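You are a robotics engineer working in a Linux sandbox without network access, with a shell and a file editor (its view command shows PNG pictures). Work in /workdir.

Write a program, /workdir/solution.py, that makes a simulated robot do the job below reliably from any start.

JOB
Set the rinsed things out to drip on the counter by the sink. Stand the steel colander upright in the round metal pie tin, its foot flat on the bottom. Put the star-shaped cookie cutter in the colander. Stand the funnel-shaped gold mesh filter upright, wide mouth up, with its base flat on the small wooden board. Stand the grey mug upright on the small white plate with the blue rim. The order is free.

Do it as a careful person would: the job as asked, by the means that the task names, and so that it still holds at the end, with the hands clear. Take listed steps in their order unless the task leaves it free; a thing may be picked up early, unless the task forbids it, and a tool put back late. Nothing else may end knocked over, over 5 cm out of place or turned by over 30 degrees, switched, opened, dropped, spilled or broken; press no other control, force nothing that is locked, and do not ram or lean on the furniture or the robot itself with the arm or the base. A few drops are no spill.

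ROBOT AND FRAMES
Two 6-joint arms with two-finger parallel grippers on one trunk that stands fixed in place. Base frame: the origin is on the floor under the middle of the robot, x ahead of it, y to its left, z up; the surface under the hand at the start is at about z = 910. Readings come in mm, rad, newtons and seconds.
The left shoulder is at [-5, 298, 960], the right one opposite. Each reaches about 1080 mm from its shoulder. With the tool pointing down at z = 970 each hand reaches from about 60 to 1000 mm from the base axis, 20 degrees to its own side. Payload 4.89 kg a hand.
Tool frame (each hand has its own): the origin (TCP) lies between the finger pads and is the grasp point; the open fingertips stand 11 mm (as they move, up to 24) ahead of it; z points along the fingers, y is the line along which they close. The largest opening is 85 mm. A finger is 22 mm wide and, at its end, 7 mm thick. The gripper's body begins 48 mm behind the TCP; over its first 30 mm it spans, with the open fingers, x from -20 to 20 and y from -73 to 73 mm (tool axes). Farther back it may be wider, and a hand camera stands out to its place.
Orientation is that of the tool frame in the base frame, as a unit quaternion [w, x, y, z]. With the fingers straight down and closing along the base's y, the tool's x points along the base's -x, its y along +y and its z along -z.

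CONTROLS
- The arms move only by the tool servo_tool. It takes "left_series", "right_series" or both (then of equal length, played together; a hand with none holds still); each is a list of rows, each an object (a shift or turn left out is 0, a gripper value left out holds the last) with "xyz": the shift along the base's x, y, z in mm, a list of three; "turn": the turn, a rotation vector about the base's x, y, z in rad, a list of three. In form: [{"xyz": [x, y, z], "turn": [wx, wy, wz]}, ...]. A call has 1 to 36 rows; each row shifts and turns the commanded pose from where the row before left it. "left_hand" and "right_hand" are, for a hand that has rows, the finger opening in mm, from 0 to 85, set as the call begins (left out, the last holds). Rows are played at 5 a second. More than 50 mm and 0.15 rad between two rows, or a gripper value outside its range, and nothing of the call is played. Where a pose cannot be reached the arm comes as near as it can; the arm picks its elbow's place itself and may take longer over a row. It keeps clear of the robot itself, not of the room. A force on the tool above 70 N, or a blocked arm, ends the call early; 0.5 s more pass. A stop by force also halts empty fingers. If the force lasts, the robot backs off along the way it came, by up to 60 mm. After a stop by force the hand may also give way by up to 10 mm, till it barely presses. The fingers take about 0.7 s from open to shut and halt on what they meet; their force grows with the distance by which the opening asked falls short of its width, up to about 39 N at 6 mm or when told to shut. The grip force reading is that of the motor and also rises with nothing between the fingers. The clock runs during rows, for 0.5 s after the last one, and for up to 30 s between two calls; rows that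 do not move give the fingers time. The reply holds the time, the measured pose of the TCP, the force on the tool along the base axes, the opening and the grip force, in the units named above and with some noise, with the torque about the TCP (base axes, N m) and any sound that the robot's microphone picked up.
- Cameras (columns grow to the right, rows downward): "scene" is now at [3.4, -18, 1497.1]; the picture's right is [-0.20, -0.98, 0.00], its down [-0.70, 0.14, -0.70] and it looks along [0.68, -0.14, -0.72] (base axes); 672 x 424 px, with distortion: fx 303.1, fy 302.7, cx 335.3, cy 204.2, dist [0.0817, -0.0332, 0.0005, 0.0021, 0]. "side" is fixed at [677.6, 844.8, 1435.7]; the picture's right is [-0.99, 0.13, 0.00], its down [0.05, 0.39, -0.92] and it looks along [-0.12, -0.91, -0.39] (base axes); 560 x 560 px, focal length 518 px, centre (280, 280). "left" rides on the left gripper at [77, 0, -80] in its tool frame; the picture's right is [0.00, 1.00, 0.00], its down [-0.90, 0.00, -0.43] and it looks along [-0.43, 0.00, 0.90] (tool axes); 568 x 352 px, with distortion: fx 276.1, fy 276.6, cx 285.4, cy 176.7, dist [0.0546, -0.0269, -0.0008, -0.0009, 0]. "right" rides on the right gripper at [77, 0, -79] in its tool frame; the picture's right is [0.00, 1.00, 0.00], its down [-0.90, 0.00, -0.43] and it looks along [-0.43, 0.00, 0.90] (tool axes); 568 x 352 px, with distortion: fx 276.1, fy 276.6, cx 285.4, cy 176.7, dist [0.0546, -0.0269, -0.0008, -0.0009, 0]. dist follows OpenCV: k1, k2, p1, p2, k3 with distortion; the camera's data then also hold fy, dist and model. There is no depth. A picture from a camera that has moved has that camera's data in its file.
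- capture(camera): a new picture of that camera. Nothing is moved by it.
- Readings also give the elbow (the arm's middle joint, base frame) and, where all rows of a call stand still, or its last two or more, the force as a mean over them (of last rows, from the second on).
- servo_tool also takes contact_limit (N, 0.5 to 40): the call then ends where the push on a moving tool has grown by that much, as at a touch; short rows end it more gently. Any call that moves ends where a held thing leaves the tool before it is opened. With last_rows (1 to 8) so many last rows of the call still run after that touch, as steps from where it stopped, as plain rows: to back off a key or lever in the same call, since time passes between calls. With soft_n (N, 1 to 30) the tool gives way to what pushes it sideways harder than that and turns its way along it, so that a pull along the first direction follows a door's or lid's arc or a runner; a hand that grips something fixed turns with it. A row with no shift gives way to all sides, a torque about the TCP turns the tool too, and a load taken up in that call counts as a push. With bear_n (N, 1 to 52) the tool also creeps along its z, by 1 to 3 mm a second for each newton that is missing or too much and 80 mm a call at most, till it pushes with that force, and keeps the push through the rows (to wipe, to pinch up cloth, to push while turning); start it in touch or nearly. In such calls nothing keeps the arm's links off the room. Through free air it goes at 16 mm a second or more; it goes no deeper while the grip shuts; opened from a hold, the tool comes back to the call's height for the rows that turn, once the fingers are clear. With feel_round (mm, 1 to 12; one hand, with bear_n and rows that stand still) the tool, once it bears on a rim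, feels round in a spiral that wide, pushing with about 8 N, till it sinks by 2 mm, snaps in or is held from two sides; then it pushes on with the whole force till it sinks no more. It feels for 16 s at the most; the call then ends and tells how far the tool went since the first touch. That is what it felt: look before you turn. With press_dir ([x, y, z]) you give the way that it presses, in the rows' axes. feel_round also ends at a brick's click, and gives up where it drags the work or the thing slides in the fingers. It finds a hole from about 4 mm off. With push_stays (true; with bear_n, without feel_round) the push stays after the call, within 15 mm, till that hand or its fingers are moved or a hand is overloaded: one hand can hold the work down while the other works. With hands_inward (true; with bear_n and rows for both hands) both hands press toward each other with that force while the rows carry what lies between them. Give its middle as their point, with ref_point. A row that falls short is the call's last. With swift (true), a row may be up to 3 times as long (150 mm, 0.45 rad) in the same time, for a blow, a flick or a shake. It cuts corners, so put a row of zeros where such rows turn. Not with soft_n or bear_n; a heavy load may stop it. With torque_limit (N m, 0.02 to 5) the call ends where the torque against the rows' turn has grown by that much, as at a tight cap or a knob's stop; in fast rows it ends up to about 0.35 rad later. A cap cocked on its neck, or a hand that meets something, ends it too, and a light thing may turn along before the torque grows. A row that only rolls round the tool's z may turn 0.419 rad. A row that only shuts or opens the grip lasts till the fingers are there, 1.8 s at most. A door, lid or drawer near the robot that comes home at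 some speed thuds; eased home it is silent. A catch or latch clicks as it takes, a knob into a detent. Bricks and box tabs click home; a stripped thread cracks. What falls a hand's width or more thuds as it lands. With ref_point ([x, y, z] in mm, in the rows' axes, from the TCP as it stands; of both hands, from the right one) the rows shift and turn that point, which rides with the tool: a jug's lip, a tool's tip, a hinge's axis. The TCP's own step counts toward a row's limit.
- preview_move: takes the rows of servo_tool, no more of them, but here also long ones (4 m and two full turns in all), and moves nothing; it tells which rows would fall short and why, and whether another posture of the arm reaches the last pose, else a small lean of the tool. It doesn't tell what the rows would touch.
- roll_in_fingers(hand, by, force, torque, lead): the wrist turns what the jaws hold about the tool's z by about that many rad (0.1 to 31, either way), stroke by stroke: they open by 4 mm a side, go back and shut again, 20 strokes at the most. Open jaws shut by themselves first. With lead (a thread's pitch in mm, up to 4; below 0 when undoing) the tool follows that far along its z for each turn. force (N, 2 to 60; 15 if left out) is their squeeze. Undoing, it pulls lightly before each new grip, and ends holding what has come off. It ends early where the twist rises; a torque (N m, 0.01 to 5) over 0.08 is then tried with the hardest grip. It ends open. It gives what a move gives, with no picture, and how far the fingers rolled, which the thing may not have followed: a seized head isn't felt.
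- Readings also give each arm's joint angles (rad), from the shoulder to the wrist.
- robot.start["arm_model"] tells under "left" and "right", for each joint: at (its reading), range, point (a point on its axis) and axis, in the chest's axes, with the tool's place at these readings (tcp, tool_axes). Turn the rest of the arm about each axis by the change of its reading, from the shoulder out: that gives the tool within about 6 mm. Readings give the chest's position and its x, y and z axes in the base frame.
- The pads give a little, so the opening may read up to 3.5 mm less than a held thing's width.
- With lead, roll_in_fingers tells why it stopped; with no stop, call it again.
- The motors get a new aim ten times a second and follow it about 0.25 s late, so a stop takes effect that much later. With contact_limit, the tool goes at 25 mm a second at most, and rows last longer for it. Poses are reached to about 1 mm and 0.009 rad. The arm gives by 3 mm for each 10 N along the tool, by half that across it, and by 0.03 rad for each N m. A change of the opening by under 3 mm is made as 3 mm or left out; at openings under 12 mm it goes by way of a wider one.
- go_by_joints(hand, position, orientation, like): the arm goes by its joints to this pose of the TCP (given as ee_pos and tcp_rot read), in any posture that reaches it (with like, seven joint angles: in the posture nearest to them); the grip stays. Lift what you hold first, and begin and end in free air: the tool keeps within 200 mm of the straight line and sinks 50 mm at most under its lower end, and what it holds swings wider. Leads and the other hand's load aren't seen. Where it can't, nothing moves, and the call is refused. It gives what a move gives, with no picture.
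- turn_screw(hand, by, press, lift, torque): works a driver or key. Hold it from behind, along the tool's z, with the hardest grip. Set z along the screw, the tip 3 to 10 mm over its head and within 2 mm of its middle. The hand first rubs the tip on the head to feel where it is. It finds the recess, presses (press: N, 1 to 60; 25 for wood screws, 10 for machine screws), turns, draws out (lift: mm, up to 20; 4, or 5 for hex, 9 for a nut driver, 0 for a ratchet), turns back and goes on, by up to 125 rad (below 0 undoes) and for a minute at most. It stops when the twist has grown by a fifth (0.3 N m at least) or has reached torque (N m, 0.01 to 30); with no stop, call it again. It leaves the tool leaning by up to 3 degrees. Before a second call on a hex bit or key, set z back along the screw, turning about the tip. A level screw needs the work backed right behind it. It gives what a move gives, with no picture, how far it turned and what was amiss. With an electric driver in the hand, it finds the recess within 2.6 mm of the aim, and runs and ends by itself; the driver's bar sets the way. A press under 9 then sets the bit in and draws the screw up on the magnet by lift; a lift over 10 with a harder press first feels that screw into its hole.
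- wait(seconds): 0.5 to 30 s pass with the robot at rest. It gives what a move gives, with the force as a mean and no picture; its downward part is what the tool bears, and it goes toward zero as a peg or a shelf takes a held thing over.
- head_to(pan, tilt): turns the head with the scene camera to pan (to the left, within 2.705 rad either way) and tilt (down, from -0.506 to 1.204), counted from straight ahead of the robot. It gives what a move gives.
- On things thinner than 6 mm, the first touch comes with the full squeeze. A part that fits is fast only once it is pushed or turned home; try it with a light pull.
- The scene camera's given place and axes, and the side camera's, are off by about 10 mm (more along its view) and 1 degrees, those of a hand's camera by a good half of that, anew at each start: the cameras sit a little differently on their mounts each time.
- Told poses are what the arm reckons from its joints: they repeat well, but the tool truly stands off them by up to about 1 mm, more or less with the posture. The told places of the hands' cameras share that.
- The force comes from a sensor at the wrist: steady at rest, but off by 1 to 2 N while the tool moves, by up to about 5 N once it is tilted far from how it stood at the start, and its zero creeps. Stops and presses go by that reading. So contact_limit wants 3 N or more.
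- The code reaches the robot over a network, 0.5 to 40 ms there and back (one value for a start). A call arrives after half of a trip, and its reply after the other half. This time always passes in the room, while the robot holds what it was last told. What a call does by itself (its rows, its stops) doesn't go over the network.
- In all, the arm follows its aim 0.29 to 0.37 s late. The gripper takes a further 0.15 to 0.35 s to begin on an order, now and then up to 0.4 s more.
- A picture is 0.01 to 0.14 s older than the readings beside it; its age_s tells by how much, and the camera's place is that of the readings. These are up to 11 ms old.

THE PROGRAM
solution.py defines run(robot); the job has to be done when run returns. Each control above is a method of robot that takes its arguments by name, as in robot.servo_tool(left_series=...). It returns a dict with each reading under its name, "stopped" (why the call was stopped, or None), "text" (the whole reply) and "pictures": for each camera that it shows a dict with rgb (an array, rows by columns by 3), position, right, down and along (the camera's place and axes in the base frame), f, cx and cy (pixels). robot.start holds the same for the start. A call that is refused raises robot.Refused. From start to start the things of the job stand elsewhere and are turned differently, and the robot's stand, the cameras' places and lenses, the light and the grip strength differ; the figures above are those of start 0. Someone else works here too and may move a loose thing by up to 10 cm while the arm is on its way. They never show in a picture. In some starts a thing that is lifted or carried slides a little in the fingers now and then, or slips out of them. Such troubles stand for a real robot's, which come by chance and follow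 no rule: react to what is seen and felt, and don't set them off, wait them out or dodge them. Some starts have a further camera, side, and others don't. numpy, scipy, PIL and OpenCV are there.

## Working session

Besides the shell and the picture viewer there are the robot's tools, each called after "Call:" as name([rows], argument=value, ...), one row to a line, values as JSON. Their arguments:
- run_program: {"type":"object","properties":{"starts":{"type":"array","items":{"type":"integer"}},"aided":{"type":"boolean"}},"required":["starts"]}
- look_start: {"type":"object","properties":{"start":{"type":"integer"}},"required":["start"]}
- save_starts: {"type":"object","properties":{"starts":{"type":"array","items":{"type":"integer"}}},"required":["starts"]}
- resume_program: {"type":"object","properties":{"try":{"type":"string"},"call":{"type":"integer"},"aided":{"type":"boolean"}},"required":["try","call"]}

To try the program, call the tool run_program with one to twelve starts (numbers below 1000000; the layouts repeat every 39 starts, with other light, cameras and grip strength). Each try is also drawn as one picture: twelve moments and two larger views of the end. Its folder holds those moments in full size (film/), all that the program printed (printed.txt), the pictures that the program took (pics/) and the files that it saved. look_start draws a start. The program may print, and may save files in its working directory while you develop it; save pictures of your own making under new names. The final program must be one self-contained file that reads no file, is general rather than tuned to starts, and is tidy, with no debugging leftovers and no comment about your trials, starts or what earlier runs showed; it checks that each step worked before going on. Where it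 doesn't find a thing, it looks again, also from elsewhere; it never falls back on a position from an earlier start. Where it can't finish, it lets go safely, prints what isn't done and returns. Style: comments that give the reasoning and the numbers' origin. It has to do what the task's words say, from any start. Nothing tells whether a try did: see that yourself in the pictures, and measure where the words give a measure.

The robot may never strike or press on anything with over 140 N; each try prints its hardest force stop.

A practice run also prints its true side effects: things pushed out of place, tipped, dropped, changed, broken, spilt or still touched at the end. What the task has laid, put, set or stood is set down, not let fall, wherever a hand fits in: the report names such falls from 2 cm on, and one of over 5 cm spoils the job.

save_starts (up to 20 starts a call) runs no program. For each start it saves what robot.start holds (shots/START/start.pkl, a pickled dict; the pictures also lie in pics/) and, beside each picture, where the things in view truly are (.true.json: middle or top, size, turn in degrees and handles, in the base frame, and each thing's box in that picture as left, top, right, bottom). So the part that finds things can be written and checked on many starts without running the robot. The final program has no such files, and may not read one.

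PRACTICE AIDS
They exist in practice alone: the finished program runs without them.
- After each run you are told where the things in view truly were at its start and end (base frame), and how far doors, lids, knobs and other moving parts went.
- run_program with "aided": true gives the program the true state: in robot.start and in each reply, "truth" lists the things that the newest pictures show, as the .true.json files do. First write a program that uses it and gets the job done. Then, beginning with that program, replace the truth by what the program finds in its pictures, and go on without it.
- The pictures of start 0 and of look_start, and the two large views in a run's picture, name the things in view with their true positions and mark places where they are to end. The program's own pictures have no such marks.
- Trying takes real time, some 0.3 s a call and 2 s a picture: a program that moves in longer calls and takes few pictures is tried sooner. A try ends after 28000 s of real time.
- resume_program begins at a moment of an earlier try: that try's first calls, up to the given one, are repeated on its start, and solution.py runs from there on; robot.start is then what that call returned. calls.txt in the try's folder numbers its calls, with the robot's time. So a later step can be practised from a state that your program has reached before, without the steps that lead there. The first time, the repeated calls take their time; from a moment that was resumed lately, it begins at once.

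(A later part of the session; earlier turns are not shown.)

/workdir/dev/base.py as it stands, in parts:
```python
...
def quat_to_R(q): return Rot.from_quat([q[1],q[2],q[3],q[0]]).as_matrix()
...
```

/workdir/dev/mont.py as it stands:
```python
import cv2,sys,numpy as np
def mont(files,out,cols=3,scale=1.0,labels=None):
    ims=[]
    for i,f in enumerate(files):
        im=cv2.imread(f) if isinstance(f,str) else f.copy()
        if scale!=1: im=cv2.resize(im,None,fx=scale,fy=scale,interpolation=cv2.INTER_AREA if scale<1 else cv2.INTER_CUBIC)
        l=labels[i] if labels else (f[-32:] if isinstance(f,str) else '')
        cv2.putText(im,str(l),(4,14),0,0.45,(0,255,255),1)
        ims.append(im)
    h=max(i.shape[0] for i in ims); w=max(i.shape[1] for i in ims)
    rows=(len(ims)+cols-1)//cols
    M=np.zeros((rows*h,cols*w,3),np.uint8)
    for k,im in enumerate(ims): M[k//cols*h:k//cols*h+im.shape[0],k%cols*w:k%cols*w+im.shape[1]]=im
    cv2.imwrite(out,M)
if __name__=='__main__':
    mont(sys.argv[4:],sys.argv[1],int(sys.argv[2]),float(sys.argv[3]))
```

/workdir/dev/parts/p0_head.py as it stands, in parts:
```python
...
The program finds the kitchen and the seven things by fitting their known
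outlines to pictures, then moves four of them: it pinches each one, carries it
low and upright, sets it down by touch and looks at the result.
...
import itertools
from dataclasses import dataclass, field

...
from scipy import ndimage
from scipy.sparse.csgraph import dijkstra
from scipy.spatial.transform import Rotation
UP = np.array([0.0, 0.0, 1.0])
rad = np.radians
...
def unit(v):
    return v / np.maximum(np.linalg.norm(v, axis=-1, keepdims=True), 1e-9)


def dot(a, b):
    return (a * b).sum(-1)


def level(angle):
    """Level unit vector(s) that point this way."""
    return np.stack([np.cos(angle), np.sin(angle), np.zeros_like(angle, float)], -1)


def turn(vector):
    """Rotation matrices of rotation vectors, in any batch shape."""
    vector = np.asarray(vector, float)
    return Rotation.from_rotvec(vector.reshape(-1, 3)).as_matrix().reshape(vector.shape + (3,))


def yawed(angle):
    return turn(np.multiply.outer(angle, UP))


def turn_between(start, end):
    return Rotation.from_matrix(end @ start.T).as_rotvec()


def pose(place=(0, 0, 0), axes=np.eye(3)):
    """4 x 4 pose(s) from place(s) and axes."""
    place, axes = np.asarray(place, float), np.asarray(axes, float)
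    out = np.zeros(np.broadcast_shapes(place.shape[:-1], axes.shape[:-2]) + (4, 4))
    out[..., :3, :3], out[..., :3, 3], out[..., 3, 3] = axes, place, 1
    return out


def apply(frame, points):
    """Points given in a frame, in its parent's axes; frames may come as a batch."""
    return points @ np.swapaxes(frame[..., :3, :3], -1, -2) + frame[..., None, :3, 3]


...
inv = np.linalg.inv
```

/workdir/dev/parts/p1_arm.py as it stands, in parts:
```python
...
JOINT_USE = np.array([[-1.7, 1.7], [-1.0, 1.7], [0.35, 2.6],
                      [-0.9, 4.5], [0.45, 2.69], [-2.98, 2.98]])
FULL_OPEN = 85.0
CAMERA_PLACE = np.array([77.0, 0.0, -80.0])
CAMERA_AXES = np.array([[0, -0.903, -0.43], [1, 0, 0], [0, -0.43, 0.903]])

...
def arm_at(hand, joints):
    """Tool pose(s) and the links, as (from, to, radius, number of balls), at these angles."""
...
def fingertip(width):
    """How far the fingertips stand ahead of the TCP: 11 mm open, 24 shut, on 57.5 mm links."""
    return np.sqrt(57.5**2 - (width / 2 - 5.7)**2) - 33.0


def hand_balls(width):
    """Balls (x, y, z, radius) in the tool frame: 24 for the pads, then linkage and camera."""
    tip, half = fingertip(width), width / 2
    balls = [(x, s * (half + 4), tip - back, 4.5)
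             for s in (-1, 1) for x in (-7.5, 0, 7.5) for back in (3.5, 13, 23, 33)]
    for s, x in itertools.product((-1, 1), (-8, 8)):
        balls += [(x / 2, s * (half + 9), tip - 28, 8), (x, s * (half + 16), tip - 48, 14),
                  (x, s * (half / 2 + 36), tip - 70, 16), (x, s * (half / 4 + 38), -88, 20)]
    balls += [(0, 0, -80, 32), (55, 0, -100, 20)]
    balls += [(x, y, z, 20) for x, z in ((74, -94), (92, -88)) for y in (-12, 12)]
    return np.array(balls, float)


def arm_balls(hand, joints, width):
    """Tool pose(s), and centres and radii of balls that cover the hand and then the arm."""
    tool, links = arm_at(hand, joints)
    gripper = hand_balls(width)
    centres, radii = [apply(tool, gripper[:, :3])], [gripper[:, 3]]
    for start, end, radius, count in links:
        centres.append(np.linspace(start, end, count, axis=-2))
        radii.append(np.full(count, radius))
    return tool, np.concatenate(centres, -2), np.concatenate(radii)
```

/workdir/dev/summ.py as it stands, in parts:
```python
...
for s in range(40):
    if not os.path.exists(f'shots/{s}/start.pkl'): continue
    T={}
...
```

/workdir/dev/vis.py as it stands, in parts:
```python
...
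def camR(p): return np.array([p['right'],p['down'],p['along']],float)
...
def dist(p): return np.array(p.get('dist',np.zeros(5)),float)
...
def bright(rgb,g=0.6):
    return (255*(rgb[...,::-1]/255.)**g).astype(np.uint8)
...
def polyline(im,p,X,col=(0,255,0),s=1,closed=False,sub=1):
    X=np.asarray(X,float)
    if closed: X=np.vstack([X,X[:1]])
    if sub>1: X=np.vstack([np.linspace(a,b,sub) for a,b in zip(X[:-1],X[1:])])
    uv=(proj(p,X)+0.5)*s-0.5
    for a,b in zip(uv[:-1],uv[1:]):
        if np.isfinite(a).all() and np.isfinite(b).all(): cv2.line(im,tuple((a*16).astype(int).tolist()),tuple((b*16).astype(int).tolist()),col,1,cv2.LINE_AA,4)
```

View /workdir/dev/m1.png

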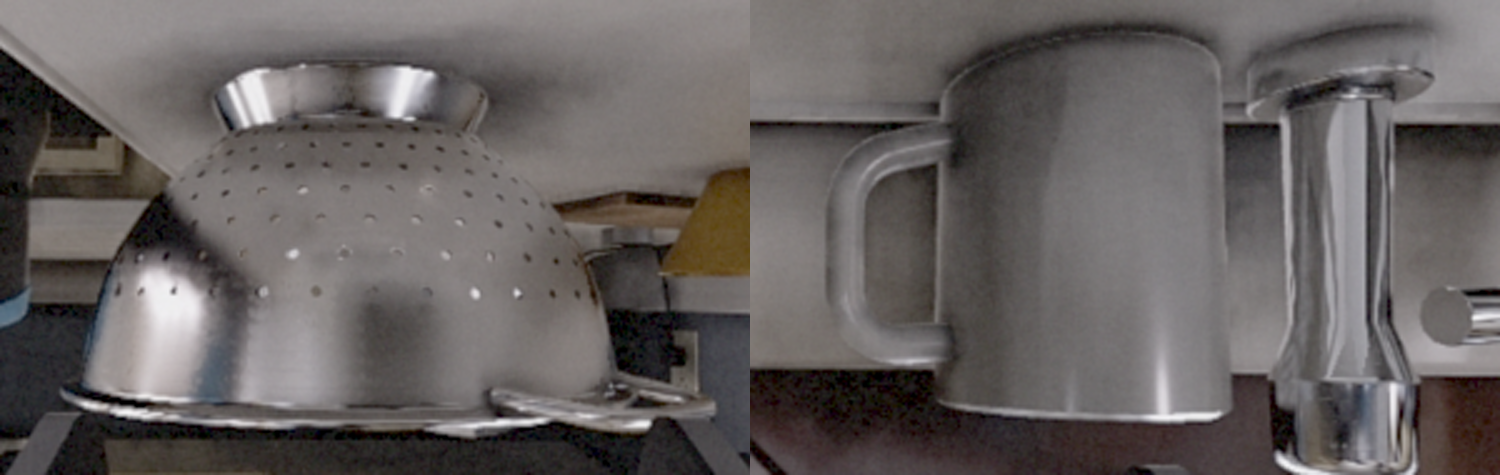

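```bash
cd /workdir; python3 - <<'E'
import pickle
S=pickle.load(open('runs/004_start0/shots.pkl','rb'))
for p in S[:4]: print(p['tag'],[(t['centre']) for t in p['truth'] if t['name']=='pie tin'])
E
cat > dev/parts/p1_fix.py <<'E'
import re
s=open('dev/parts/p1_arm.py').read()
a=s.index('def hand_balls'); b=s.index('def arm_balls')
s=s[:a]+'''def hand_balls(width):
    """Balls (x, y, z, radius) in the tool frame: PADS for the pads, then linkage and camera."""
    tip, half, shut = fingertip(width), width / 2, 1 - width / FULL_OPEN
    balls = [(x, s * (half + 4), tip - back, 4.5)
             for s in (-1, 1) for x in (-7.5, 0, 7.5) for back in (3.5, 13, 23, 33)]
    for s, t in itertools.product((-1, 1), repeat=2):
        balls += [(5 * t, s * (half + 11), tip - 32, 7),
                  (14 * t, s * (half + 7.5), tip - 45, 6),
                  (6 * t, s * (half + 24), tip - 50, 10),
                  (9 * t, s * (half / 2 + 10), tip / 2 - 62, 13),
                  (4 * t, s * (half / 2 + 40), -63 + 17 * shut, 14),
                  (4 * t, s * (60 - 6 * shut), -86 + 20 * shut, 16)]
    balls += [(0, 0, -92, 40), (50, 0, -100, 16)]
    balls += [(x, y, z, 20) for x, z in ((74, -94), (92, -88)) for y in (-12, 12)]
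    return np.array(balls, float)


'''+s[b:]
s=s.replace("FULL_OPEN = 85.0\n","FULL_OPEN = 85.0\nPADS = 24\n")
open('dev/parts/p1_arm.py','w').write(s)
E
python3 dev/parts/p1_fix.py; rm dev/parts/p1_fix.py
cat > dev/parts/p2_world.py <<'E'
# ---------------------------------------------------------------- the kitchen and the things
# The kitchen's own frame lies on the floor under the counter's inner corner:
# x toward the back wall, y along the counter toward the sink.

COUNTER, LEDGE = 910.0, 921.0       # heights of the counter and of the sink's ledge
SINK = (50, 588, 770, 1600)         # the ledge's outline: x from, to, y from, to
BASINS = (75, 475, 790, 1600)
WALL = 612.0                        # face of the backsplash


def box(x0, x1, y0, y1, z0, z1, origin=(0, 0, 0), angle=0.0):
    """A box as (pose, half sizes), given by its limits in a frame that may be turned."""
    low, high = np.array([x0, y0, z0], float), np.array([x1, y1, z1], float)
    return pose(origin, yawed(angle)) @ pose((low + high) / 2), (high - low) / 2


WORKTOPS = [box(0, 640, -640, 2200, 0, COUNTER), box(-750, 0, -640, 0, 0, COUNTER),
            box(*SINK, 800, LEDGE)]
MICROWAVE = box(0, 340, -480, 0, COUNTER, 1186, (304, -14, 0), rad(-40))
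FURNITURE = [
    box(WALL, 900, -640, 2200, 0, 2400),                          # wall with switches
    box(308, 640, -10, 716, 1303, 2200),                          # wall cabinet
    box(286, 640, -10, 700, 1330, 2200),                          # its doors
    box(255, 640, -10, 700, 1560, 2200),                          # their handles
    box(-20, 400, -430, 10, 1303, 2200, (310, -6, 0), rad(-45)),  # corner cabinet
    box(-750, 30, -640, -285, 1303, 2200),                        # cabinets of the side wall
    MICROWAVE,
    box(-45, 0, -480, -270, 940, 1170, (304, -14, 0), rad(-40)),  # its handle and dials
    box(565, 640, -50, 20, COUNTER, 1100),                        # its plug and lead
    box(555, 640, 740, 1700, 1120, 2200),                         # curtains
    box(488, 556, 998, 1360, LEDGE, 1008),                        # taps
    box(-20, 215, -18, 18, 1085, 1228, (523, 1174, 0), rad(-135)),  # spout
    box(-20, 20, -20, 20, LEDGE, 1100, (523, 1174, 0)),           # its foot
    box(-17, 17, -17, 17, LEDGE, 1038, (522, 976, 0)),            # sprayer
]
# The robot's mast with the head, and the deck that carries the arms (base frame).
TRUNK = [box(-150, 70, -95, 95, 0, 1600), box(-250, 200, -560, 560, 0, 800)]


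def box_gap(frame, half, points):
    """Distance of points from a box, below 0 inside it."""
    out = np.abs((points - frame[:3, 3]) @ frame[:3, :3]) - half
    return np.linalg.norm(np.maximum(out, 0), axis=-1) + np.minimum(out.max(-1), 0)


def ring(radius, height, count=72, oval=0.0):
    """Points round a level circle; with oval, so much longer along x and shorter along y."""
    angle = np.arange(count) * 2 * np.pi / count
    return level(angle) * [radius + oval, radius - oval, 0] + height * UP


def chain(corners, step):
    """Points at most a step apart along a line through these corners."""
    corners = np.asarray(corners, float)
    legs = [np.linspace(a, b, int(np.ceil(np.linalg.norm(b - a) / step)), endpoint=False)
            for a, b in zip(corners, corners[1:])]
    return np.vstack(legs + [corners[-1:]])


@dataclass(eq=False)
class Thing:
    """A loose thing.  Its frame lies in the middle of its foot, with x toward a handle."""
    name: str
    profile: list            # (radius, height) along the middle of its wall, out from the axis
    wall: float              # half the wall's thickness
    floor: float             # height of its inner bottom
    handles: np.ndarray = field(default_factory=lambda: np.empty((0, 3)))
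    handle_radius: float = 0.0
    pose: np.ndarray = None

    @property
    def place(self):
        return self.pose[:3, 3]

    @property
    def radius(self):
        return max(r for r, _ in self.profile) + self.wall

    @property
    def height(self):
        return max(z for _, z in self.profile) + self.wall

    def hull(self):
        """Points on its wall, in its own frame."""
        return np.vstack([ring(r, z, 12 + 12 * int(r > 45))
                          for r, z in chain(self.profile[1:], 40)])

    def balls(self):
        hull = self.hull()
        return (np.vstack([hull, self.handles]),
                np.r_[[self.wall] * len(hull), [self.handle_radius] * len(self.handles)])

    def body_gap(self, local):
        flat = np.stack([np.hypot(local[:, 0], local[:, 1]), local[:, 2]], -1)[:, None]
        corners = np.array(self.profile, float)
        start, leg = corners[:-1], np.diff(corners, axis=0)
        along = np.clip(dot(flat - start, leg) / dot(leg, leg), 0, 1)
        return np.linalg.norm(flat - start - along[..., None] * leg, axis=-1).min(-1) - self.wall

    def gap(self, points):
        """Distance of points (n x 3) from the thing."""
        local = apply(inv(self.pose), points)
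        gap = self.body_gap(local)
        for centre in self.handles:
            gap = np.minimum(gap, np.linalg.norm(local - centre, axis=-1) - self.handle_radius)
        return gap


class Board(Thing):
    HALF = np.array([60.0, 120.0, 6.0])

    def hull(self):
        return np.array(list(itertools.product((-1, 1), (-1, 1), (0, 2)))) * self.HALF

    def body_gap(self, local):
        return box_gap(pose(6 * UP), self.HALF, local)


COLANDER_LOOP = np.array([(111, -36, 120), (140, -30, 121), (147, -21, 121),
                          (147, 21, 121), (140, 30, 121), (111, 36, 120)], float)
MUG_LOOP = np.array([(39, 0, 79), (62, 0, 79), (72, 0, 68), (72, 0, 36),
                     (60, 0, 21), (39, 0, 17)], float)


def make_things():
    loop = chain(COLANDER_LOOP, 14)
    things = [
        Thing("colander", [(0, 21), (46, 21), (60, 1.5), (46, 21.1), (70, 37), (88, 58),
                           (101, 84), (110, 122), (117, 123)], 1.5, 22.5,
              np.vstack([loop, -loop * [1, 1, -1]]), 5.0),
        Thing("pie tin", [(0, 2.3), (70, 2.3), (90, 16), (107, 32)], 2.3, 4.6),
        Thing("cutter", [(0, 19), (29.5, 19), (29.5, 1)], 1.0, 0.0),
        Thing("filter", [(0, 1), (17, 1), (53.5, 68)], 1.0, 2.0),
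        Board("board", [(0, 6), (128, 6)], 6.0, 12.0),
        Thing("mug", [(0, 2), (36, 2), (37, 93)], 2.0, 6.0, chain(MUG_LOOP, 12), 7.5),
        Thing("plate", [(0, 4), (50, 4), (78, 13.5)], 3.5, 7.6),
    ]
    return {thing.name: thing for thing in things}


@dataclass
class Load:
    """What a hand carries, and its pose in the tool frame."""
    thing: Thing
    in_hand: np.ndarray


class World:
    """Where everything is believed to be, and how much room an arm has in it."""
    FAR = 60.0               # gaps are not told apart beyond this

    def __init__(self):
        self.kitchen = None
        self.things = make_things()
        self.arms = {}       # hand: (joint angles, opening)

    def in_kitchen(self, points):
        return (points - self.kitchen[:3, 3]) @ self.kitchen[:3, :3]

    def over(self, area, points, margin=0.0):
        x, y, _ = np.moveaxis(self.in_kitchen(points), -1, 0)
        return ((x > area[0] - margin) & (x < area[1] + margin)
                & (y > area[2] - margin) & (y < area[3] + margin))

    def ground(self, points):
        return np.where(self.over(SINK, points), LEDGE, COUNTER)

    def room(self, hand, joints, width, load=None, at=(), alone=False):
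        """The smallest gap round the arm and its load, for a batch of joint angles.

        at names the things that the hand is working at: the pads and the load may touch
        them and the worktop, and the rest of the gripper may come 8 mm nearer to them.
        alone leaves out the other arm, which can be asked to make way.
        """
        tool, centres, radii = arm_balls(hand, joints, width)
        index, gripper = np.arange(len(radii)), len(hand_balls(width))
        allowance = np.select([index < PADS, index < gripper], [self.FAR, 8.0], 0.0)
        if load:
            points, sizes = load.thing.balls()
            centres = np.concatenate([centres, apply(tool @ load.in_hand, points)], -2)
            radii, allowance = np.r_[radii, sizes], np.r_[allowance, 0 * sizes + self.FAR]
        gaps = np.full(centres.shape[:2], self.FAR)

        def meet(low, high, gap_of, allowed=0.0, among=True):
            pad = radii[:, None] + self.FAR
            near = ((centres > low - pad) & (centres < high + pad)).all(-1) & among
            less = np.broadcast_to(radii - allowed, gaps.shape)[near]
            gaps[near] = np.minimum(gaps[near], gap_of(centres[near]) - less)

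        def meet_box(frame, half, **how):
            span = np.abs(frame[:3, :3]) @ half
            meet(frame[:3, 3] - span, frame[:3, 3] + span,
                 lambda points: box_gap(frame, half, points), **how)

        for frame, half in WORKTOPS:
            meet_box(self.kitchen @ frame, half, allowed=allowance * bool(at))
        for frame, half in FURNITURE:
            meet_box(self.kitchen @ frame, half)
        for frame, half in TRUNK:
            meet_box(frame, half)
        for thing in self.things.values():
            if thing.pose is not None and not (load and load.thing is thing):
                points = apply(thing.pose, thing.balls()[0])
                meet(points.min(0), points.max(0), thing.gap, allowance * (thing.name in at))
        if any(thing.pose is None for thing in self.things.values()):
            # Until all are found, keep above the tallest one: the colander in the tin.
            meet_box(self.kitchen @ WORKTOPS[0][0], WORKTOPS[0][1] + 130 * UP)
        for other, (angles, opening) in self.arms.items():
            if other != hand and not alone:
                _, theirs, sizes = arm_balls(other, angles, opening)
                theirs, sizes = theirs[sizes > 12], sizes[sizes > 12] + 25
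                theirs, sizes = np.vstack([theirs, arm_at(other, angles)[0][:3, 3]]), np.r_[sizes, 70]
                meet((theirs - sizes[:, None]).min(0), (theirs + sizes[:, None]).max(0),
                     lambda points: (cdist(points, theirs) - sizes).min(-1))
        return np.where(usable(joints), gaps.min(-1), -np.inf)


def usable(joints):
    return ((joints > JOINT_USE[:, 0]) & (joints < JOINT_USE[:, 1])).all(-1)


E
sed -i 's/^from scipy.sparse.csgraph import dijkstra/from scipy.sparse.csgraph import dijkstra\nfrom scipy.spatial.distance import cdist/' dev/parts/p0_head.py
```

```text
colander side [[490.0, -370.0, 927.0]]
filter side [[555.0, -446.0, 927.0]]
pre [[555.0, -446.0, 927.0]]
held [[555.0, -446.0, 927.0]]
```

```bash
cd /workdir; cat > dev/ortho.py <<'E'
from vis import *
def ortho(p,z,x0,x1,y0,y1,res=1.5,off=(0,0)):
    xs=np.arange(x1,x0,-res); ys=np.arange(y1,y0,-res)
    X=np.stack([xs[:,None]+0*ys+off[0],ys[None]+0*xs[:,None]+off[1],z+0*xs[:,None]*ys],-1)
    c=(X-p['position'])@camR(p).T; zz=np.maximum(c[...,2],1e-3); a=c[...,0]/zz; b=c[...,1]/zz; r2=a*a+b*b
    k1,k2,p1,p2,k3=dist(p); g=1+k1*r2+k2*r2*r2
    u=(a*g+2*p1*a*b+p2*(r2+2*a*a))*p['f']+p['cx']; v=(b*g+p1*(r2+2*b*b)+2*p2*a*b)*p.get('fy',p['f'])+p['cy']
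    u[r2>2.2]=-10
    return cv2.remap(p['rgb'],u.astype('f4'),v.astype('f4'),cv2.INTER_CUBIC)
E
python3 - <<'E'
import sys; sys.path.insert(0,'dev')
from ortho import *
acc=[];
for s in (0,39,16,18,21,10,12,24,25,26):
    st=pickle.load(open(f'shots/{s}/start.pkl','rb'))
    if s in (0,39,16,18,21,10,12,24):
      for c in ('left','right'):
        p=dict(st['pictures'][c]); im=p['rgb'].copy(); im=np.maximum(im,1); im[225:,20:210]=0; im[225:,360:560]=0; p['rgb']=im
        o=ortho(p,915,-100,700,-200,1400,1.0,(322,-604)).astype(float); o[cv2.dilate((o.max(-1)<0.5).astype('u1'),np.ones((7,7)))>0]=np.nan; acc.append((o/np.nanmedian(o)*90).astype('f4'))
import warnings; warnings.simplefilter('ignore')
m=np.nan_to_num(np.nanmedian(np.array(acc),0)).clip(0,255).astype('u1')
im=bright(m,0.8).copy()
for x in range(-100,700,100): cv2.line(im,(0,700-x),(12,700-x),(0,255,0)); cv2.putText(im,str(x),(14,700-x),0,0.4,(0,255,0))
for y in range(-200,1400,100): cv2.line(im,(1400-y,0),(1400-y,12),(0,255,0)); cv2.putText(im,str(y),(1400-y,24),0,0.4,(0,255,0))
cv2.imwrite('dev/m1.png',im)
E
```

```text
(no output)
```

View /workdir/dev/m1.png

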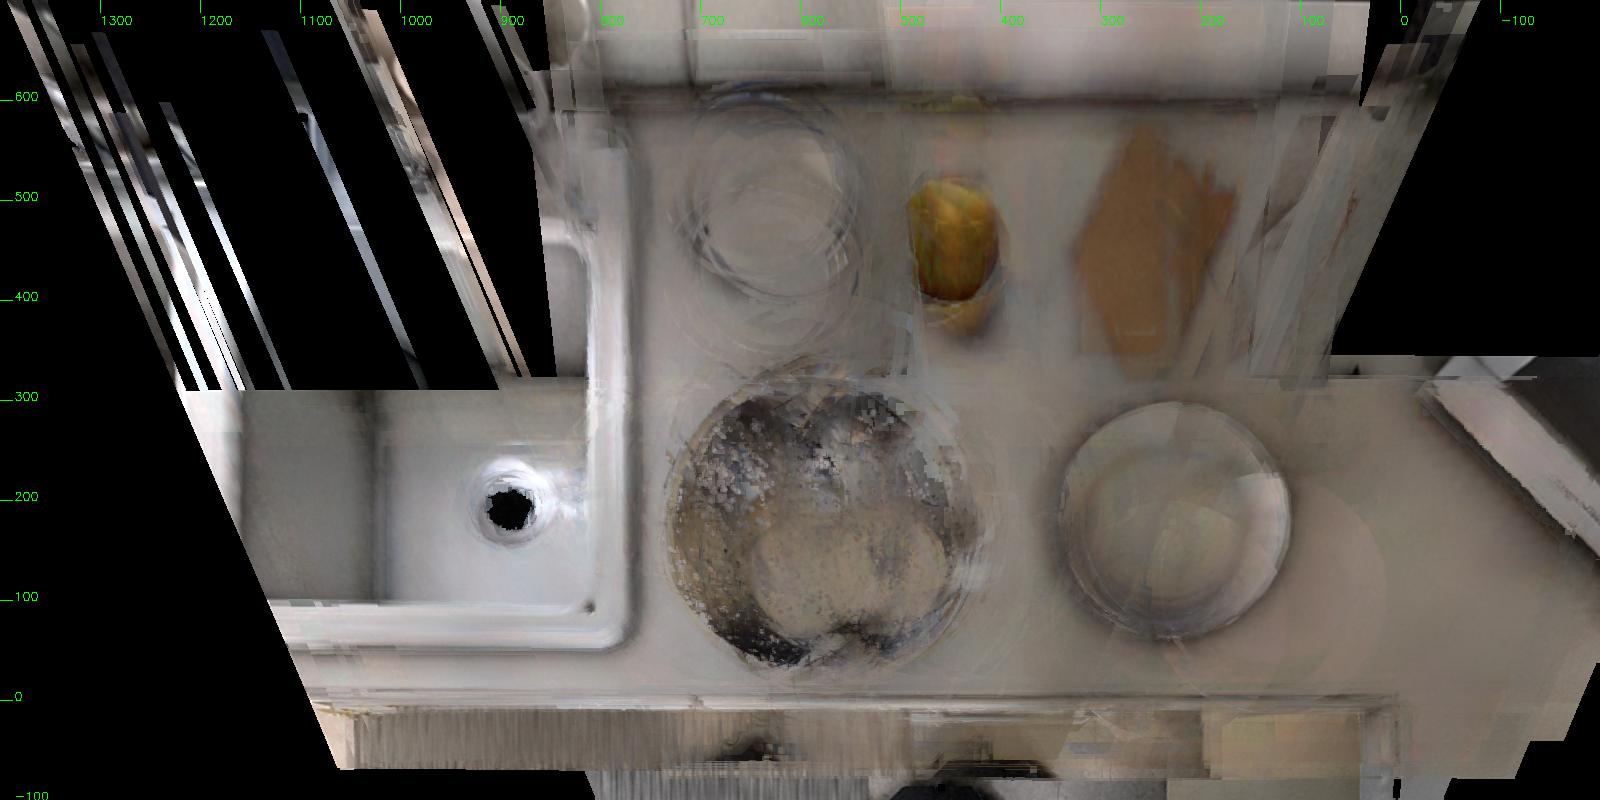

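```bash
cd /workdir; python3 - <<'E'
import sys; sys.path.insert(0,'dev')
from vis import *
from base import quat_to_R
import tmpmod as M
ims=[]
S=pickle.load(open('runs/003_start0/shots.pkl','rb'))
L=[]
for s,h in ((0,'right'),(7,'right'),(28,'right'),(37,'left')):
    st=pickle.load(open(f'shots/{s}/start.pkl','rb')); L.append((st['pictures'][h],(np.array(st[h+'_ee_pos']),quat_to_R(st[h+'_tcp_rot'])),85.3))
L+=[(S[16],S[16]['tcp'],0),(S[17],S[17]['tcp'],40)]
for p,(P,R),w in L:
    s=2
    im=cv2.resize(bright(p['rgb'],0.5),None,fx=s,fy=s,interpolation=cv2.INTER_CUBIC); t=M.fingertip(w)
    for g in (-1,1):
        X=np.array([(11,g*w/2,t),(11,g*(w/2+7),t),(11,g*(w/2+7),t-37.5),(11,g*w/2,t-37.5)])
        polyline(im,p,X@R.T+P,(0,255,0),s,True)
    print((np.array(p['position'])-P)@R, camR(p)@R)
    ims.append(im[420:704,160:960])
mont(ims,'dev/m1.png',2,1)
E
```

```text
[ 76.96009248  -0.54623991 -79.34623991] [[-1.60159760e-03  9.99998798e-01  7.98798402e-04]
 [-9.02038190e-01 -1.10493819e-03 -4.31604938e-01]
 [-4.31602877e-01 -1.46140288e-03  9.02038597e-01]]
[ 76.44044696   0.5        -79.85304045] [[-1.39959720e-03  1.00000000e+00  2.02799597e-04]
 [-9.02762195e-01 -1.20000000e-03 -4.30195338e-01]
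 [-4.30195338e-01 -8.00000000e-04  9.02762195e-01]]
[ 76.95924528  -0.55924528 -79.54528151] [[ 6.95998608e-04  1.00000400e+00  1.00139200e-03]
 [-9.02239592e-01  1.03959172e-03 -4.31108279e-01]
 [-4.31105342e-01 -4.94657611e-04  9.02242389e-01]]
[ 76.83744616   0.6        -81.35383745] [[-5.99798800e-04  1.00000000e+00  1.01199799e-04]
 [-9.02463596e-01 -5.00000000e-04 -4.30895936e-01]
 [-4.30895936e-01 -4.00000000e-04  9.02463596e-01]]
[ 7.62993288e+01 -6.54187019e-02 -7.96583840e+01] [[ 9.15116206e-04  1.00003073e+00 -1.24479000e-03]
 [-9.02513868e-01  3.60177170e-04 -4.30648404e-01]
 [-4.30718261e-01  1.42016943e-03  9.02550482e-01]]
[ 77.16584666   0.34584243 -81.08127097] [[-9.73076981e-04  9.99980100e-01  7.02594257e-04]
 [-9.02205740e-01 -5.71861207e-04 -4.31409463e-01]
 [-4.31456848e-01 -1.07532375e-03  9.02087674e-01]]
```

View /workdir/dev/m1.png

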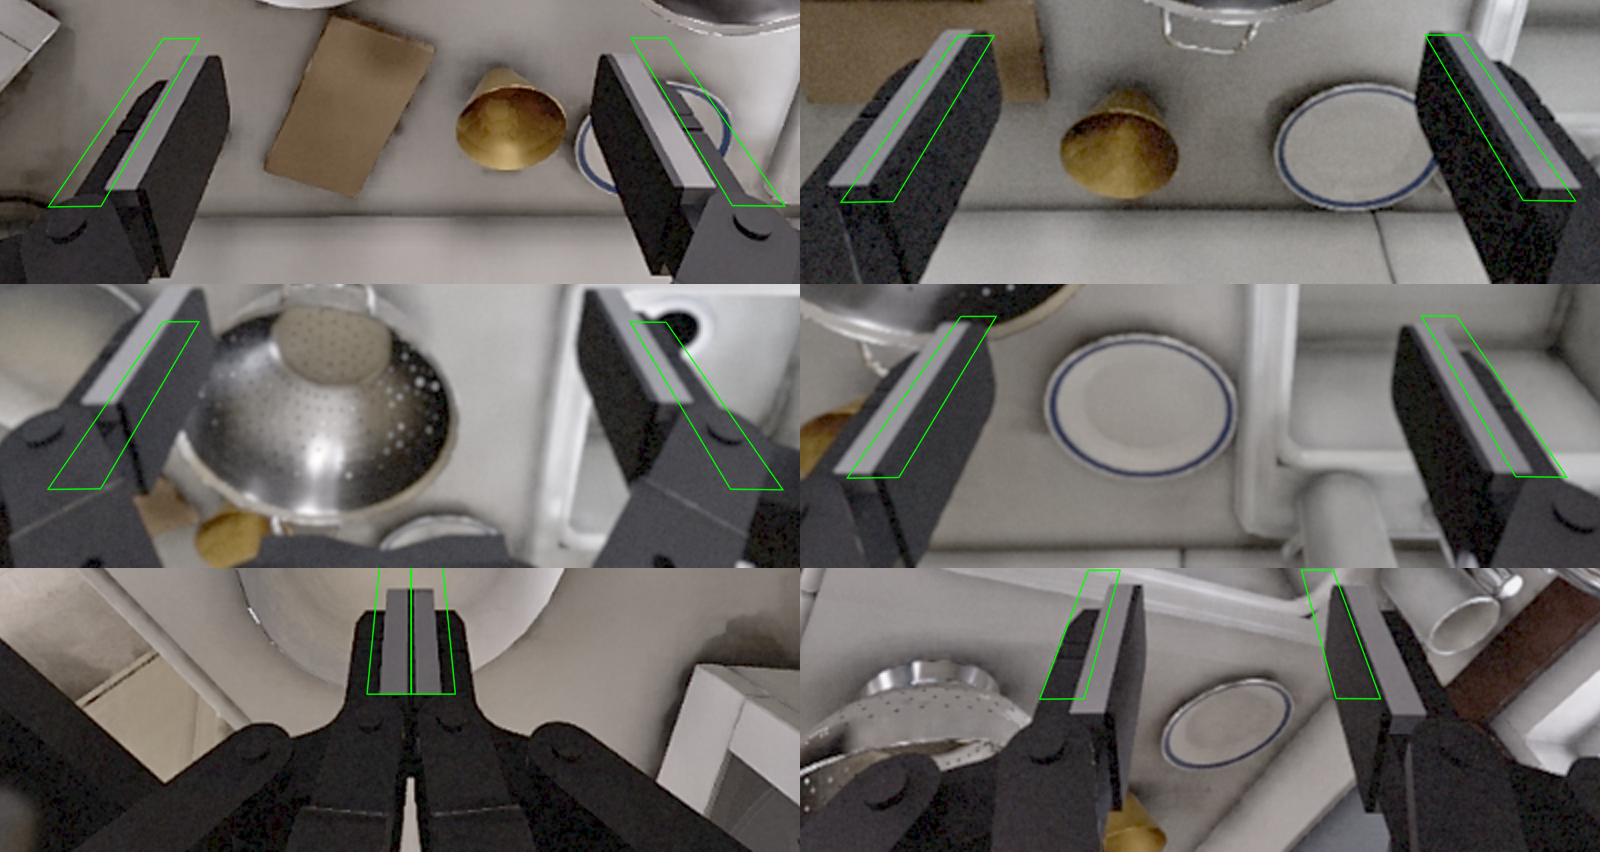

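```bash
cd /workdir; cat > dev/parts/p3_see.py <<'E'
# ---------------------------------------------------------------- pictures and outlines
# Everything is found by its edges, in logarithmic channels: their steps do not
# change with the brightness or the colour cast of a camera.

LIGHT, WARMTH = 0, 1


@dataclass
class Outline:
    """Points on edges, in the frame of what they belong to."""
    points: np.ndarray
    along: np.ndarray        # the way that the edge runs
    across: np.ndarray       # the way across it
    channel: np.ndarray
    rise: np.ndarray         # +1 or -1 if the channel rises or falls that way, 0 if either
    aside: np.ndarray        # for tubes: their flanks are seen this far beside the points

    def __add__(self, other):
        return Outline(*(np.concatenate(pair) for pair in zip(astuple(self), astuple(other))))

    def __getitem__(self, which):
        return Outline(*(part[which] for part in astuple(self)))


def edge(points, channel=LIGHT, rise=0, aside=0.0, face=UP):
    """An outline through these points; across is to its right, seen from the face's side."""
    along = unit(np.gradient(points, axis=0))
    same = np.ones(len(points), int)
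    return Outline(points, along, unit(np.cross(along, face)),
                   same * channel, same * rise, same * float(aside))


def sides(corners, step, **kind):
    """Straight edges between corners, without the corners themselves."""
    legs = [edge(chain([a, b], step)[1:-1], **kind) for a, b in zip(corners, corners[1:])]
    return sum(legs[1:], legs[0])


def tube(points, radius):
    return edge(points, aside=radius) + edge(points, aside=-radius)


def pad_outline(width):
    """The light grey flanks of the two pads, which face the hand camera (tool frame)."""
    tip, parts = fingertip(width), []
    for s in (-1, 1):
        inner, outer = s * (width / 2 + 1.0), s * (width / 2 + 6.0)
        how = dict(step=1.2, face=np.array([s, 0.0, 0.0]))
        parts += [sides([(11, outer, tip - 12), (11, outer, tip - 37.5), (11, inner, tip - 37.5),
                         (11, inner, tip)], rise=-1, **how),
                  sides([(11, inner, tip), (11, outer, tip)], **how)]
    return sum(parts[1:], parts[0])


class View:
    """One picture.  mount is the correction to the told camera pose, shared by its camera."""

    def __init__(self, picture, mount, tool=None, width=None):
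        axes = np.array([picture["right"], picture["down"], picture["along"]], float).T
        self.told = pose(picture["position"], Rotation.from_matrix(axes).as_matrix())
        self.mount, self.tool, self.width = mount, tool, width
        self.focal = np.array([picture["f"], picture.get("fy", picture["f"])])
        self.middle = np.array([picture["cx"], picture["cy"]])
        self.lens = picture.get("dist", np.zeros(5))
        rgb = cv2.GaussianBlur(np.asarray(picture["rgb"], np.float32), (0, 0), 0.7)
        # The added floor keeps the grain of dark parts from looking like edges.
        rgb += 3 + 0.2 * np.median(rgb)
        warmth = np.log((rgb[..., 0] + rgb[..., 1]) / (2 * rgb[..., 2]))
        self.channels = np.dstack([np.log(rgb.mean(-1)), warmth - np.median(warmth)])
        self.slopes = [slopes(self.channels[..., c], 0.7) for c in (LIGHT, WARMTH)]
        self.grain = np.array([np.median(np.linalg.norm(s, axis=-1)) for s in self.slopes])
        self.size = np.array(rgb.shape[1::-1])
        self.blocked = np.zeros(rgb.shape[:2], np.uint8)

    @property
    def pose(self):
        return self.told @ self.mount.pose

    def pixels(self, seen):
        """Pixels of points in camera axes; far off the picture for what the lens cannot see."""
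        flat = seen[..., :2] / np.maximum(seen[..., 2:], 1e-3)
        x, y = flat[..., 0], flat[..., 1]
        k1, k2, p1, p2, k3 = self.lens
        r2 = np.minimum(x * x + y * y, 2.0)
        grow = 1 + r2 * (k1 + r2 * (k2 + r2 * k3))
        skew = np.where(r2 < 2.0, 2 * (p1 * y + p2 * x), 0)
        bent = flat * (grow + skew)[..., None] + r2[..., None] * [p2, p1]
        return np.clip(bent * self.focal + self.middle, -3000, 3000).astype(np.float32)

    def project(self, points):
        return self.pixels((points - self.pose[:3, 3]) @ self.pose[:3, :3])

    def paint_balls(self, mask, centres, radii):
        seen = apply(inv(self.pose), centres)
        sphere = np.vstack([ring(np.cos(a), np.sin(a), 10) for a in (-1.1, -0.4, 0.4, 1.1)])
        for centre, radius in zip(seen, radii):
            if centre[2] > radius:
                self.paint_hull(mask, centre + 1.1 * radius * sphere)

    def paint_hull(self, mask, seen):
        seen = seen[seen[:, 2] > 5]
        if len(seen) > 2:
            cv2.fillConvexPoly(mask, cv2.convexHull(self.pixels(seen).astype(np.int32)), 1)

    def trace(self, outline, frame):
        """An outline in this picture: pixels, edge normals, and the points in camera axes."""
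        local = inv(self.pose) @ frame
        seen = apply(local, outline.points)
        pixels = self.pixels(seen)
        run, over = (self.pixels(apply(local, outline.points + way)) - pixels
                     for way in (outline.along, outline.across))
        normal = unit(run[..., ::-1] * [1, -1])
        normal *= np.where(dot(normal, over) < 0, -1, 1)[..., None]
        scale = self.focal[0] / np.maximum(seen[..., 2], 1e-3)
        return pixels + normal * (outline.aside * scale)[..., None], normal, seen

    def open_at(self, pixels, mask):
        inside = ((pixels > 3) & (pixels < self.size - 4)).all(-1)
        return inside & (sample(mask, pixels, cv2.INTER_NEAREST) == 0)

    def support(self, outline, pixels, normal):
        """From -1 to 1: how well the picture bears an edge out at these pixels; clutter gives 0."""
        warm = outline.channel == WARMTH
        slope = np.where(warm[:, None], *(sample(self.slopes[c], pixels) for c in (WARMTH, LIGHT)))
        rise, total = dot(slope, normal), dot(slope, slope)
        full = total + (2 * self.grain[outline.channel] + FAINT)**2
        return np.where(outline.rise == 0, 2 * rise**2 - total,
                        outline.rise * rise * np.abs(rise)) / full

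    def match(self, outline, frame, mask):
        """Summed support for an outline at a pose (or batch), and how many points were seen."""
        pixels, normal, _ = self.trace(outline, frame)
        seen = self.open_at(pixels, mask)
        return (self.support(outline, pixels, normal) * seen).sum(-1), seen.sum(-1)


# Edges count once they are steeper than the grain and than 1 % a pixel.
FAINT = 0.01


def slopes(image, blur):
    image = cv2.GaussianBlur(image, (0, 0), blur)
    return np.dstack([cv2.Sobel(image, cv2.CV_32F, 1, 0), cv2.Sobel(image, cv2.CV_32F, 0, 1)]) / 8


def sample(image, pixels, how=cv2.INTER_LINEAR):
    maps = np.asarray(pixels, np.float32).reshape(-1, pixels.shape[-2], 2)
    values = cv2.remap(image, maps, None, how, borderMode=cv2.BORDER_REPLICATE)
    return values.reshape(pixels.shape[:-1] + image.shape[2:])


@dataclass(eq=False)
class Unknown:
    """A pose to be fitted, with how far each of x, y, z and the three turns may stray."""
    pose: np.ndarray
    spread: tuple = (0,) * 6

    def __post_init__(self):
        self.prior = self.pose.copy()


@dataclass
class Sighting:
    view: View
    what: Unknown
    outline: Outline
    mask: np.ndarray


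def nearest_edges(sighting, reach):
    """Offsets (mm) from an outline to the best edges within reach, with their derivatives."""
    view, outline = sighting.view, sighting.outline
    pixels, normal, seen = view.trace(outline, sighting.what.pose)
    keep = view.open_at(pixels, sighting.mask)
    if not keep.any():
        return None
    outline, pixels, normal, seen = outline[keep], pixels[keep], normal[keep], seen[keep]
    scale = view.focal[0] / seen[:, 2]
    steps = np.linspace(-1, 1, 33)[:, None]
    span = np.clip(reach * scale, 1.5, 14)
    probes = pixels + (steps * span)[..., None] * normal
    rise = np.where(outline.channel == WARMTH,
                    *(dot(sample(view.slopes[c], probes), normal) for c in (WARMTH, LIGHT)))
    rise = np.where(outline.rise == 0, np.abs(rise), rise * outline.rise)
    support = view.support(outline, probes, normal)
    peak = (rise[1:-1] >= rise[2:]) & (rise[1:-1] > rise[:-2])
    merit = (np.maximum(support, 0) * np.sqrt(np.abs(rise)) * np.exp(-1.5 * steps**2))[1:-1] * peak
    best, each = merit.argmax(0) + 1, np.arange(len(pixels))
    offset = steps[best, 0] * span / scale
    # An edge is good to half a pixel, and the outlines to about 0.7 mm.
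    weight = np.maximum(support[best, each], 0) * (merit.max(0) > 0) / (0.5 + (0.5 / scale)**2)
    push = np.c_[normal, -dot(normal, seen[:, :2]) / seen[:, 2]]
    own = push @ (inv(view.pose) @ sighting.what.pose)[:3, :3]
    return (offset, weight, np.c_[own, np.cross(outline.points, own)],
            -np.c_[push, np.cross(seen, push)])


def fit(sightings, free, reaches=(5, 4, 3, 2.5, 2, 2)):
    """Move the free poses (things, kitchen, camera mounts) till the outlines lie on edges."""
    slot = {unknown: np.arange(6) + 6 * i for i, unknown in enumerate(free)}
    firmness = 1 / np.maximum(np.concatenate([u.spread for u in free]), 1e-6)**2
    for reach in reaches:
        strayed = [inv(u.prior) @ u.pose for u in free]
        matrix = np.diag(firmness)
        vector = -firmness * np.concatenate(
            [np.r_[s[:3, 3], turn_between(np.eye(3), s[:3, :3])] for s in strayed])
        for sighting in sightings:
            found = nearest_edges(sighting, reach)
            if found is None:
                continue
            offset, weight, by_pose, by_mount = found
            # Errors along one outline hang together: it counts as 30 points at most.
            weight = weight / (1 + (2 * offset / reach)**2) * min(1, 30 / len(offset))
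            rows = np.zeros((len(offset), len(vector)))
            for unknown, part in ((sighting.what, by_pose), (sighting.view.mount, by_mount)):
                if unknown in slot:
                    rows[:, slot[unknown]] = part
            matrix += rows.T @ (rows * weight[:, None])
            vector += rows.T @ (weight * offset)
        step = np.linalg.solve(matrix, vector)
        for unknown in free:
            move = step[slot[unknown]]
            unknown.pose = unknown.pose @ pose(move[:3], turn(move[3:]))


def fit_mount(view):
    """Find how a hand camera sits on its mount from where its picture shows the pads."""
    outline, clear = pad_outline(view.width), 0 * view.blocked
    steps = np.arange(-18, 18.1, 1.2)
    shifts = np.array(list(itertools.product(steps, repeat=3)))
    scores = np.concatenate([view.match(outline[::2], view.tool @ pose(part), clear)[0]
                             for part in np.array_split(shifts, 8)])
    best = view.tool[:3, :3] @ shifts[scores.argmax()]
    view.mount.pose = view.mount.pose @ pose(-best @ view.pose[:3, :3])
    sighting = Sighting(view, Unknown(view.tool), outline, clear)
    fit([sighting], [view.mount], (1.5, 1.2, 1, 1, 0.8, 0.8))
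    total, count = view.match(outline, view.tool, clear)
    return total / max(count, 1)


E
sed -i 's/^from dataclasses import dataclass, field/from dataclasses import astuple, dataclass, field/' dev/parts/p0_head.py
sed -i 's/zip(astuple(self), astuple(other))/zip(vars(self).values(), vars(other).values())/; s/for part in astuple(self)/for part in vars(self).values()/' dev/parts/p3_see.py; sed -i 's/import astuple, /import /' dev/parts/p0_head.py
cat > dev/build.sh <<'E'
#!/bin/bash
cd /workdir; cat dev/parts/p[0-9]*.py > dev/tmpmod.py
E
chmod +x dev/build.sh; dev/build.sh
cat > dev/t_mount.py <<'E'
from vis import *
from base import quat_to_R
import tmpmod as M, time, os
np.set_printoptions(precision=1,suppress=True,linewidth=200)
A=[];ims=[]
t0=time.time()
for s in range(40):
    if s==3: continue
    st=pickle.load(open(f'shots/{s}/start.pkl','rb'))
    for h in ('left','right'):
        m=M.Unknown(np.eye(4),(6,6,6,.011,.011,.011))
        v=M.View(st['pictures'][h],m,M.pose(st[h+'_ee_pos'],quat_to_R(st[h+'_tcp_rot'])),st[h+'_width'])
        q=M.fit_mount(v)
        A.append(np.r_[m.pose[:3,3],np.degrees(M.turn_between(np.eye(3),m.pose[:3,:3])),q,v.grain*100])
        if s in (0,7,28,37) and h=='right':
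            im=cv2.resize(bright(st['pictures'][h]['rgb'],0.5),None,fx=2,fy=2,interpolation=cv2.INTER_CUBIC)
            for u in v.trace(M.pad_outline(v.width),v.tool)[0]: cv2.circle(im,(int(u[0]*2+1),int(u[1]*2+1)),0,(0,255,0))
            ims.append(im[410:680,160:960])
A=np.array(A); np.set_printoptions(precision=2); print(A.mean(0),A.std(0),A.min(0),A.max(0),time.time()-t0,sep='\n'); print(np.sort(A[:,6])[:8])
mont(ims,'dev/m1.png',2,1)
E
python3 dev/t_mount.py
```

```text
[ 1.84 -4.09 -2.35  0.05  0.03 -0.02  0.41  2.02  0.43]
[8.56 4.8  5.75 0.08 0.17 0.08 0.06 0.34 0.13]
[-16.33 -14.16 -13.73  -0.13  -0.33  -0.25   0.26   1.06   0.22]
[15.99  4.9  13.63  0.26  0.4   0.14  0.57  2.65  0.7 ]
40.77276372909546
[0.26 0.27 0.3  0.31 0.33 0.33 0.34 0.35]
```

View /workdir/dev/m1.png

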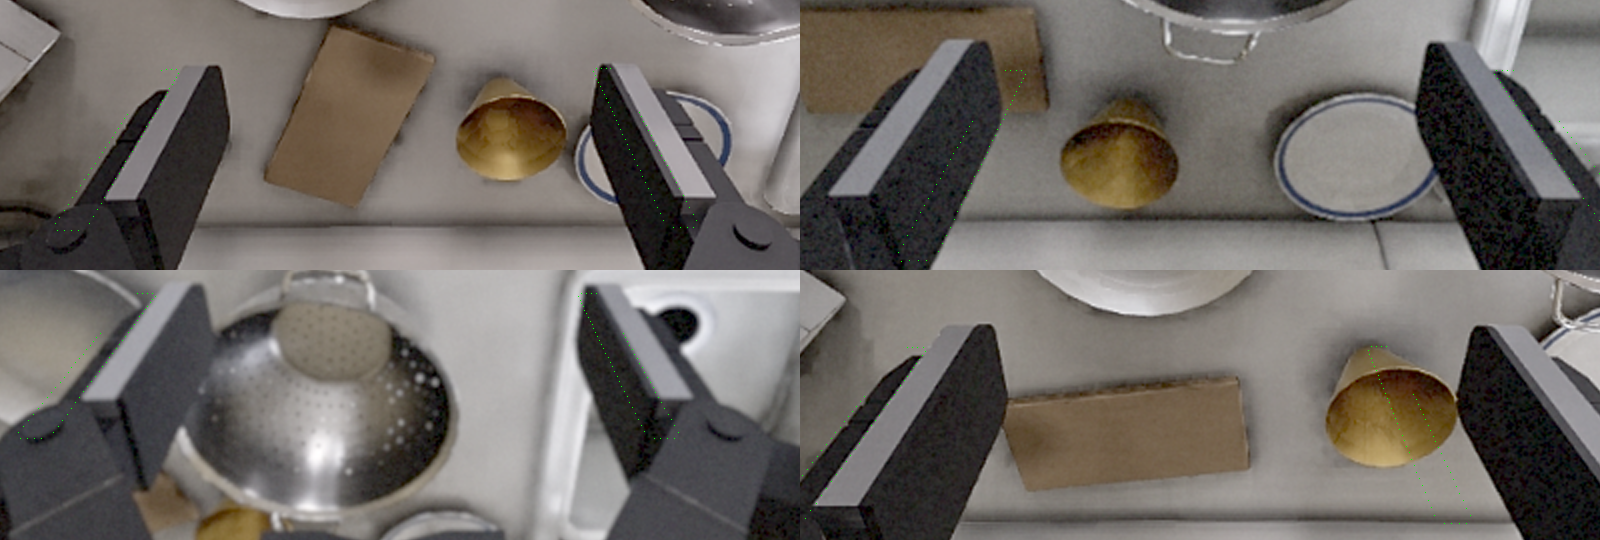

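```bash
cd /workdir; sed -i 's/(11, inner, tip)\], rise=-1, \*\*how)/(11, inner, tip)], rise=1, **how)/' dev/parts/p3_see.py; dev/build.sh
cat >> dev/t_mount.py <<'E'
E
python3 - <<'E'
s=open('dev/t_mount.py').read()
s=s.replace("        if s in (0,7","""        o=M.pad_outline(v.width); r=M.nearest_edges(M.Sighting(v,M.Unknown(v.tool),o,v.blocked),1.0)
        if len(r[0])==len(o.points): OFF.append(r[0])
        if s in (0,7""").replace("A=[];","OFF=[];A=[];")
s+="o=np.median(OFF,0); n=len(o)//2; print(len(OFF),(o[:n]+o[n:])/2)\n"
open('dev/t_mount.py','w').write(s)
E
python3 dev/t_mount.py
```

```text
[-0.11  0.97  1.59  0.05 -0.01 -0.02  0.86  2.02  0.43]
[3.13 3.03 6.69 0.06 0.1  0.13 0.07 0.34 0.13]
[ -5.77  -4.4  -16.56  -0.07  -0.2   -0.29   0.45   1.06   0.22]
[ 7.38  8.23 14.98  0.21  0.22  0.28  0.91  2.65  0.7 ]
42.49595236778259
[0.45 0.48 0.62 0.73 0.78 0.84 0.85 0.85]
78 [-0.17 -0.22 -0.22 -0.22 -0.22 -0.19 -0.19 -0.19 -0.19 -0.19 -0.19 -0.19 -0.19 -0.19 -0.17 -0.16 -0.16 -0.16 -0.14 -0.12 -0.16 -0.03 -0.02  0.    0.02 -0.12 -0.09 -0.12 -0.12 -0.12 -0.12 -0.09 -0.12
 -0.12 -0.12 -0.12 -0.12 -0.09 -0.12 -0.12 -0.12 -0.12 -0.16 -0.12 -0.12 -0.12 -0.12 -0.12 -0.12 -0.14 -0.16 -0.14 -0.25 -0.53 -0.94 -0.94 -0.69 -0.38 -0.44 -0.66]
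```

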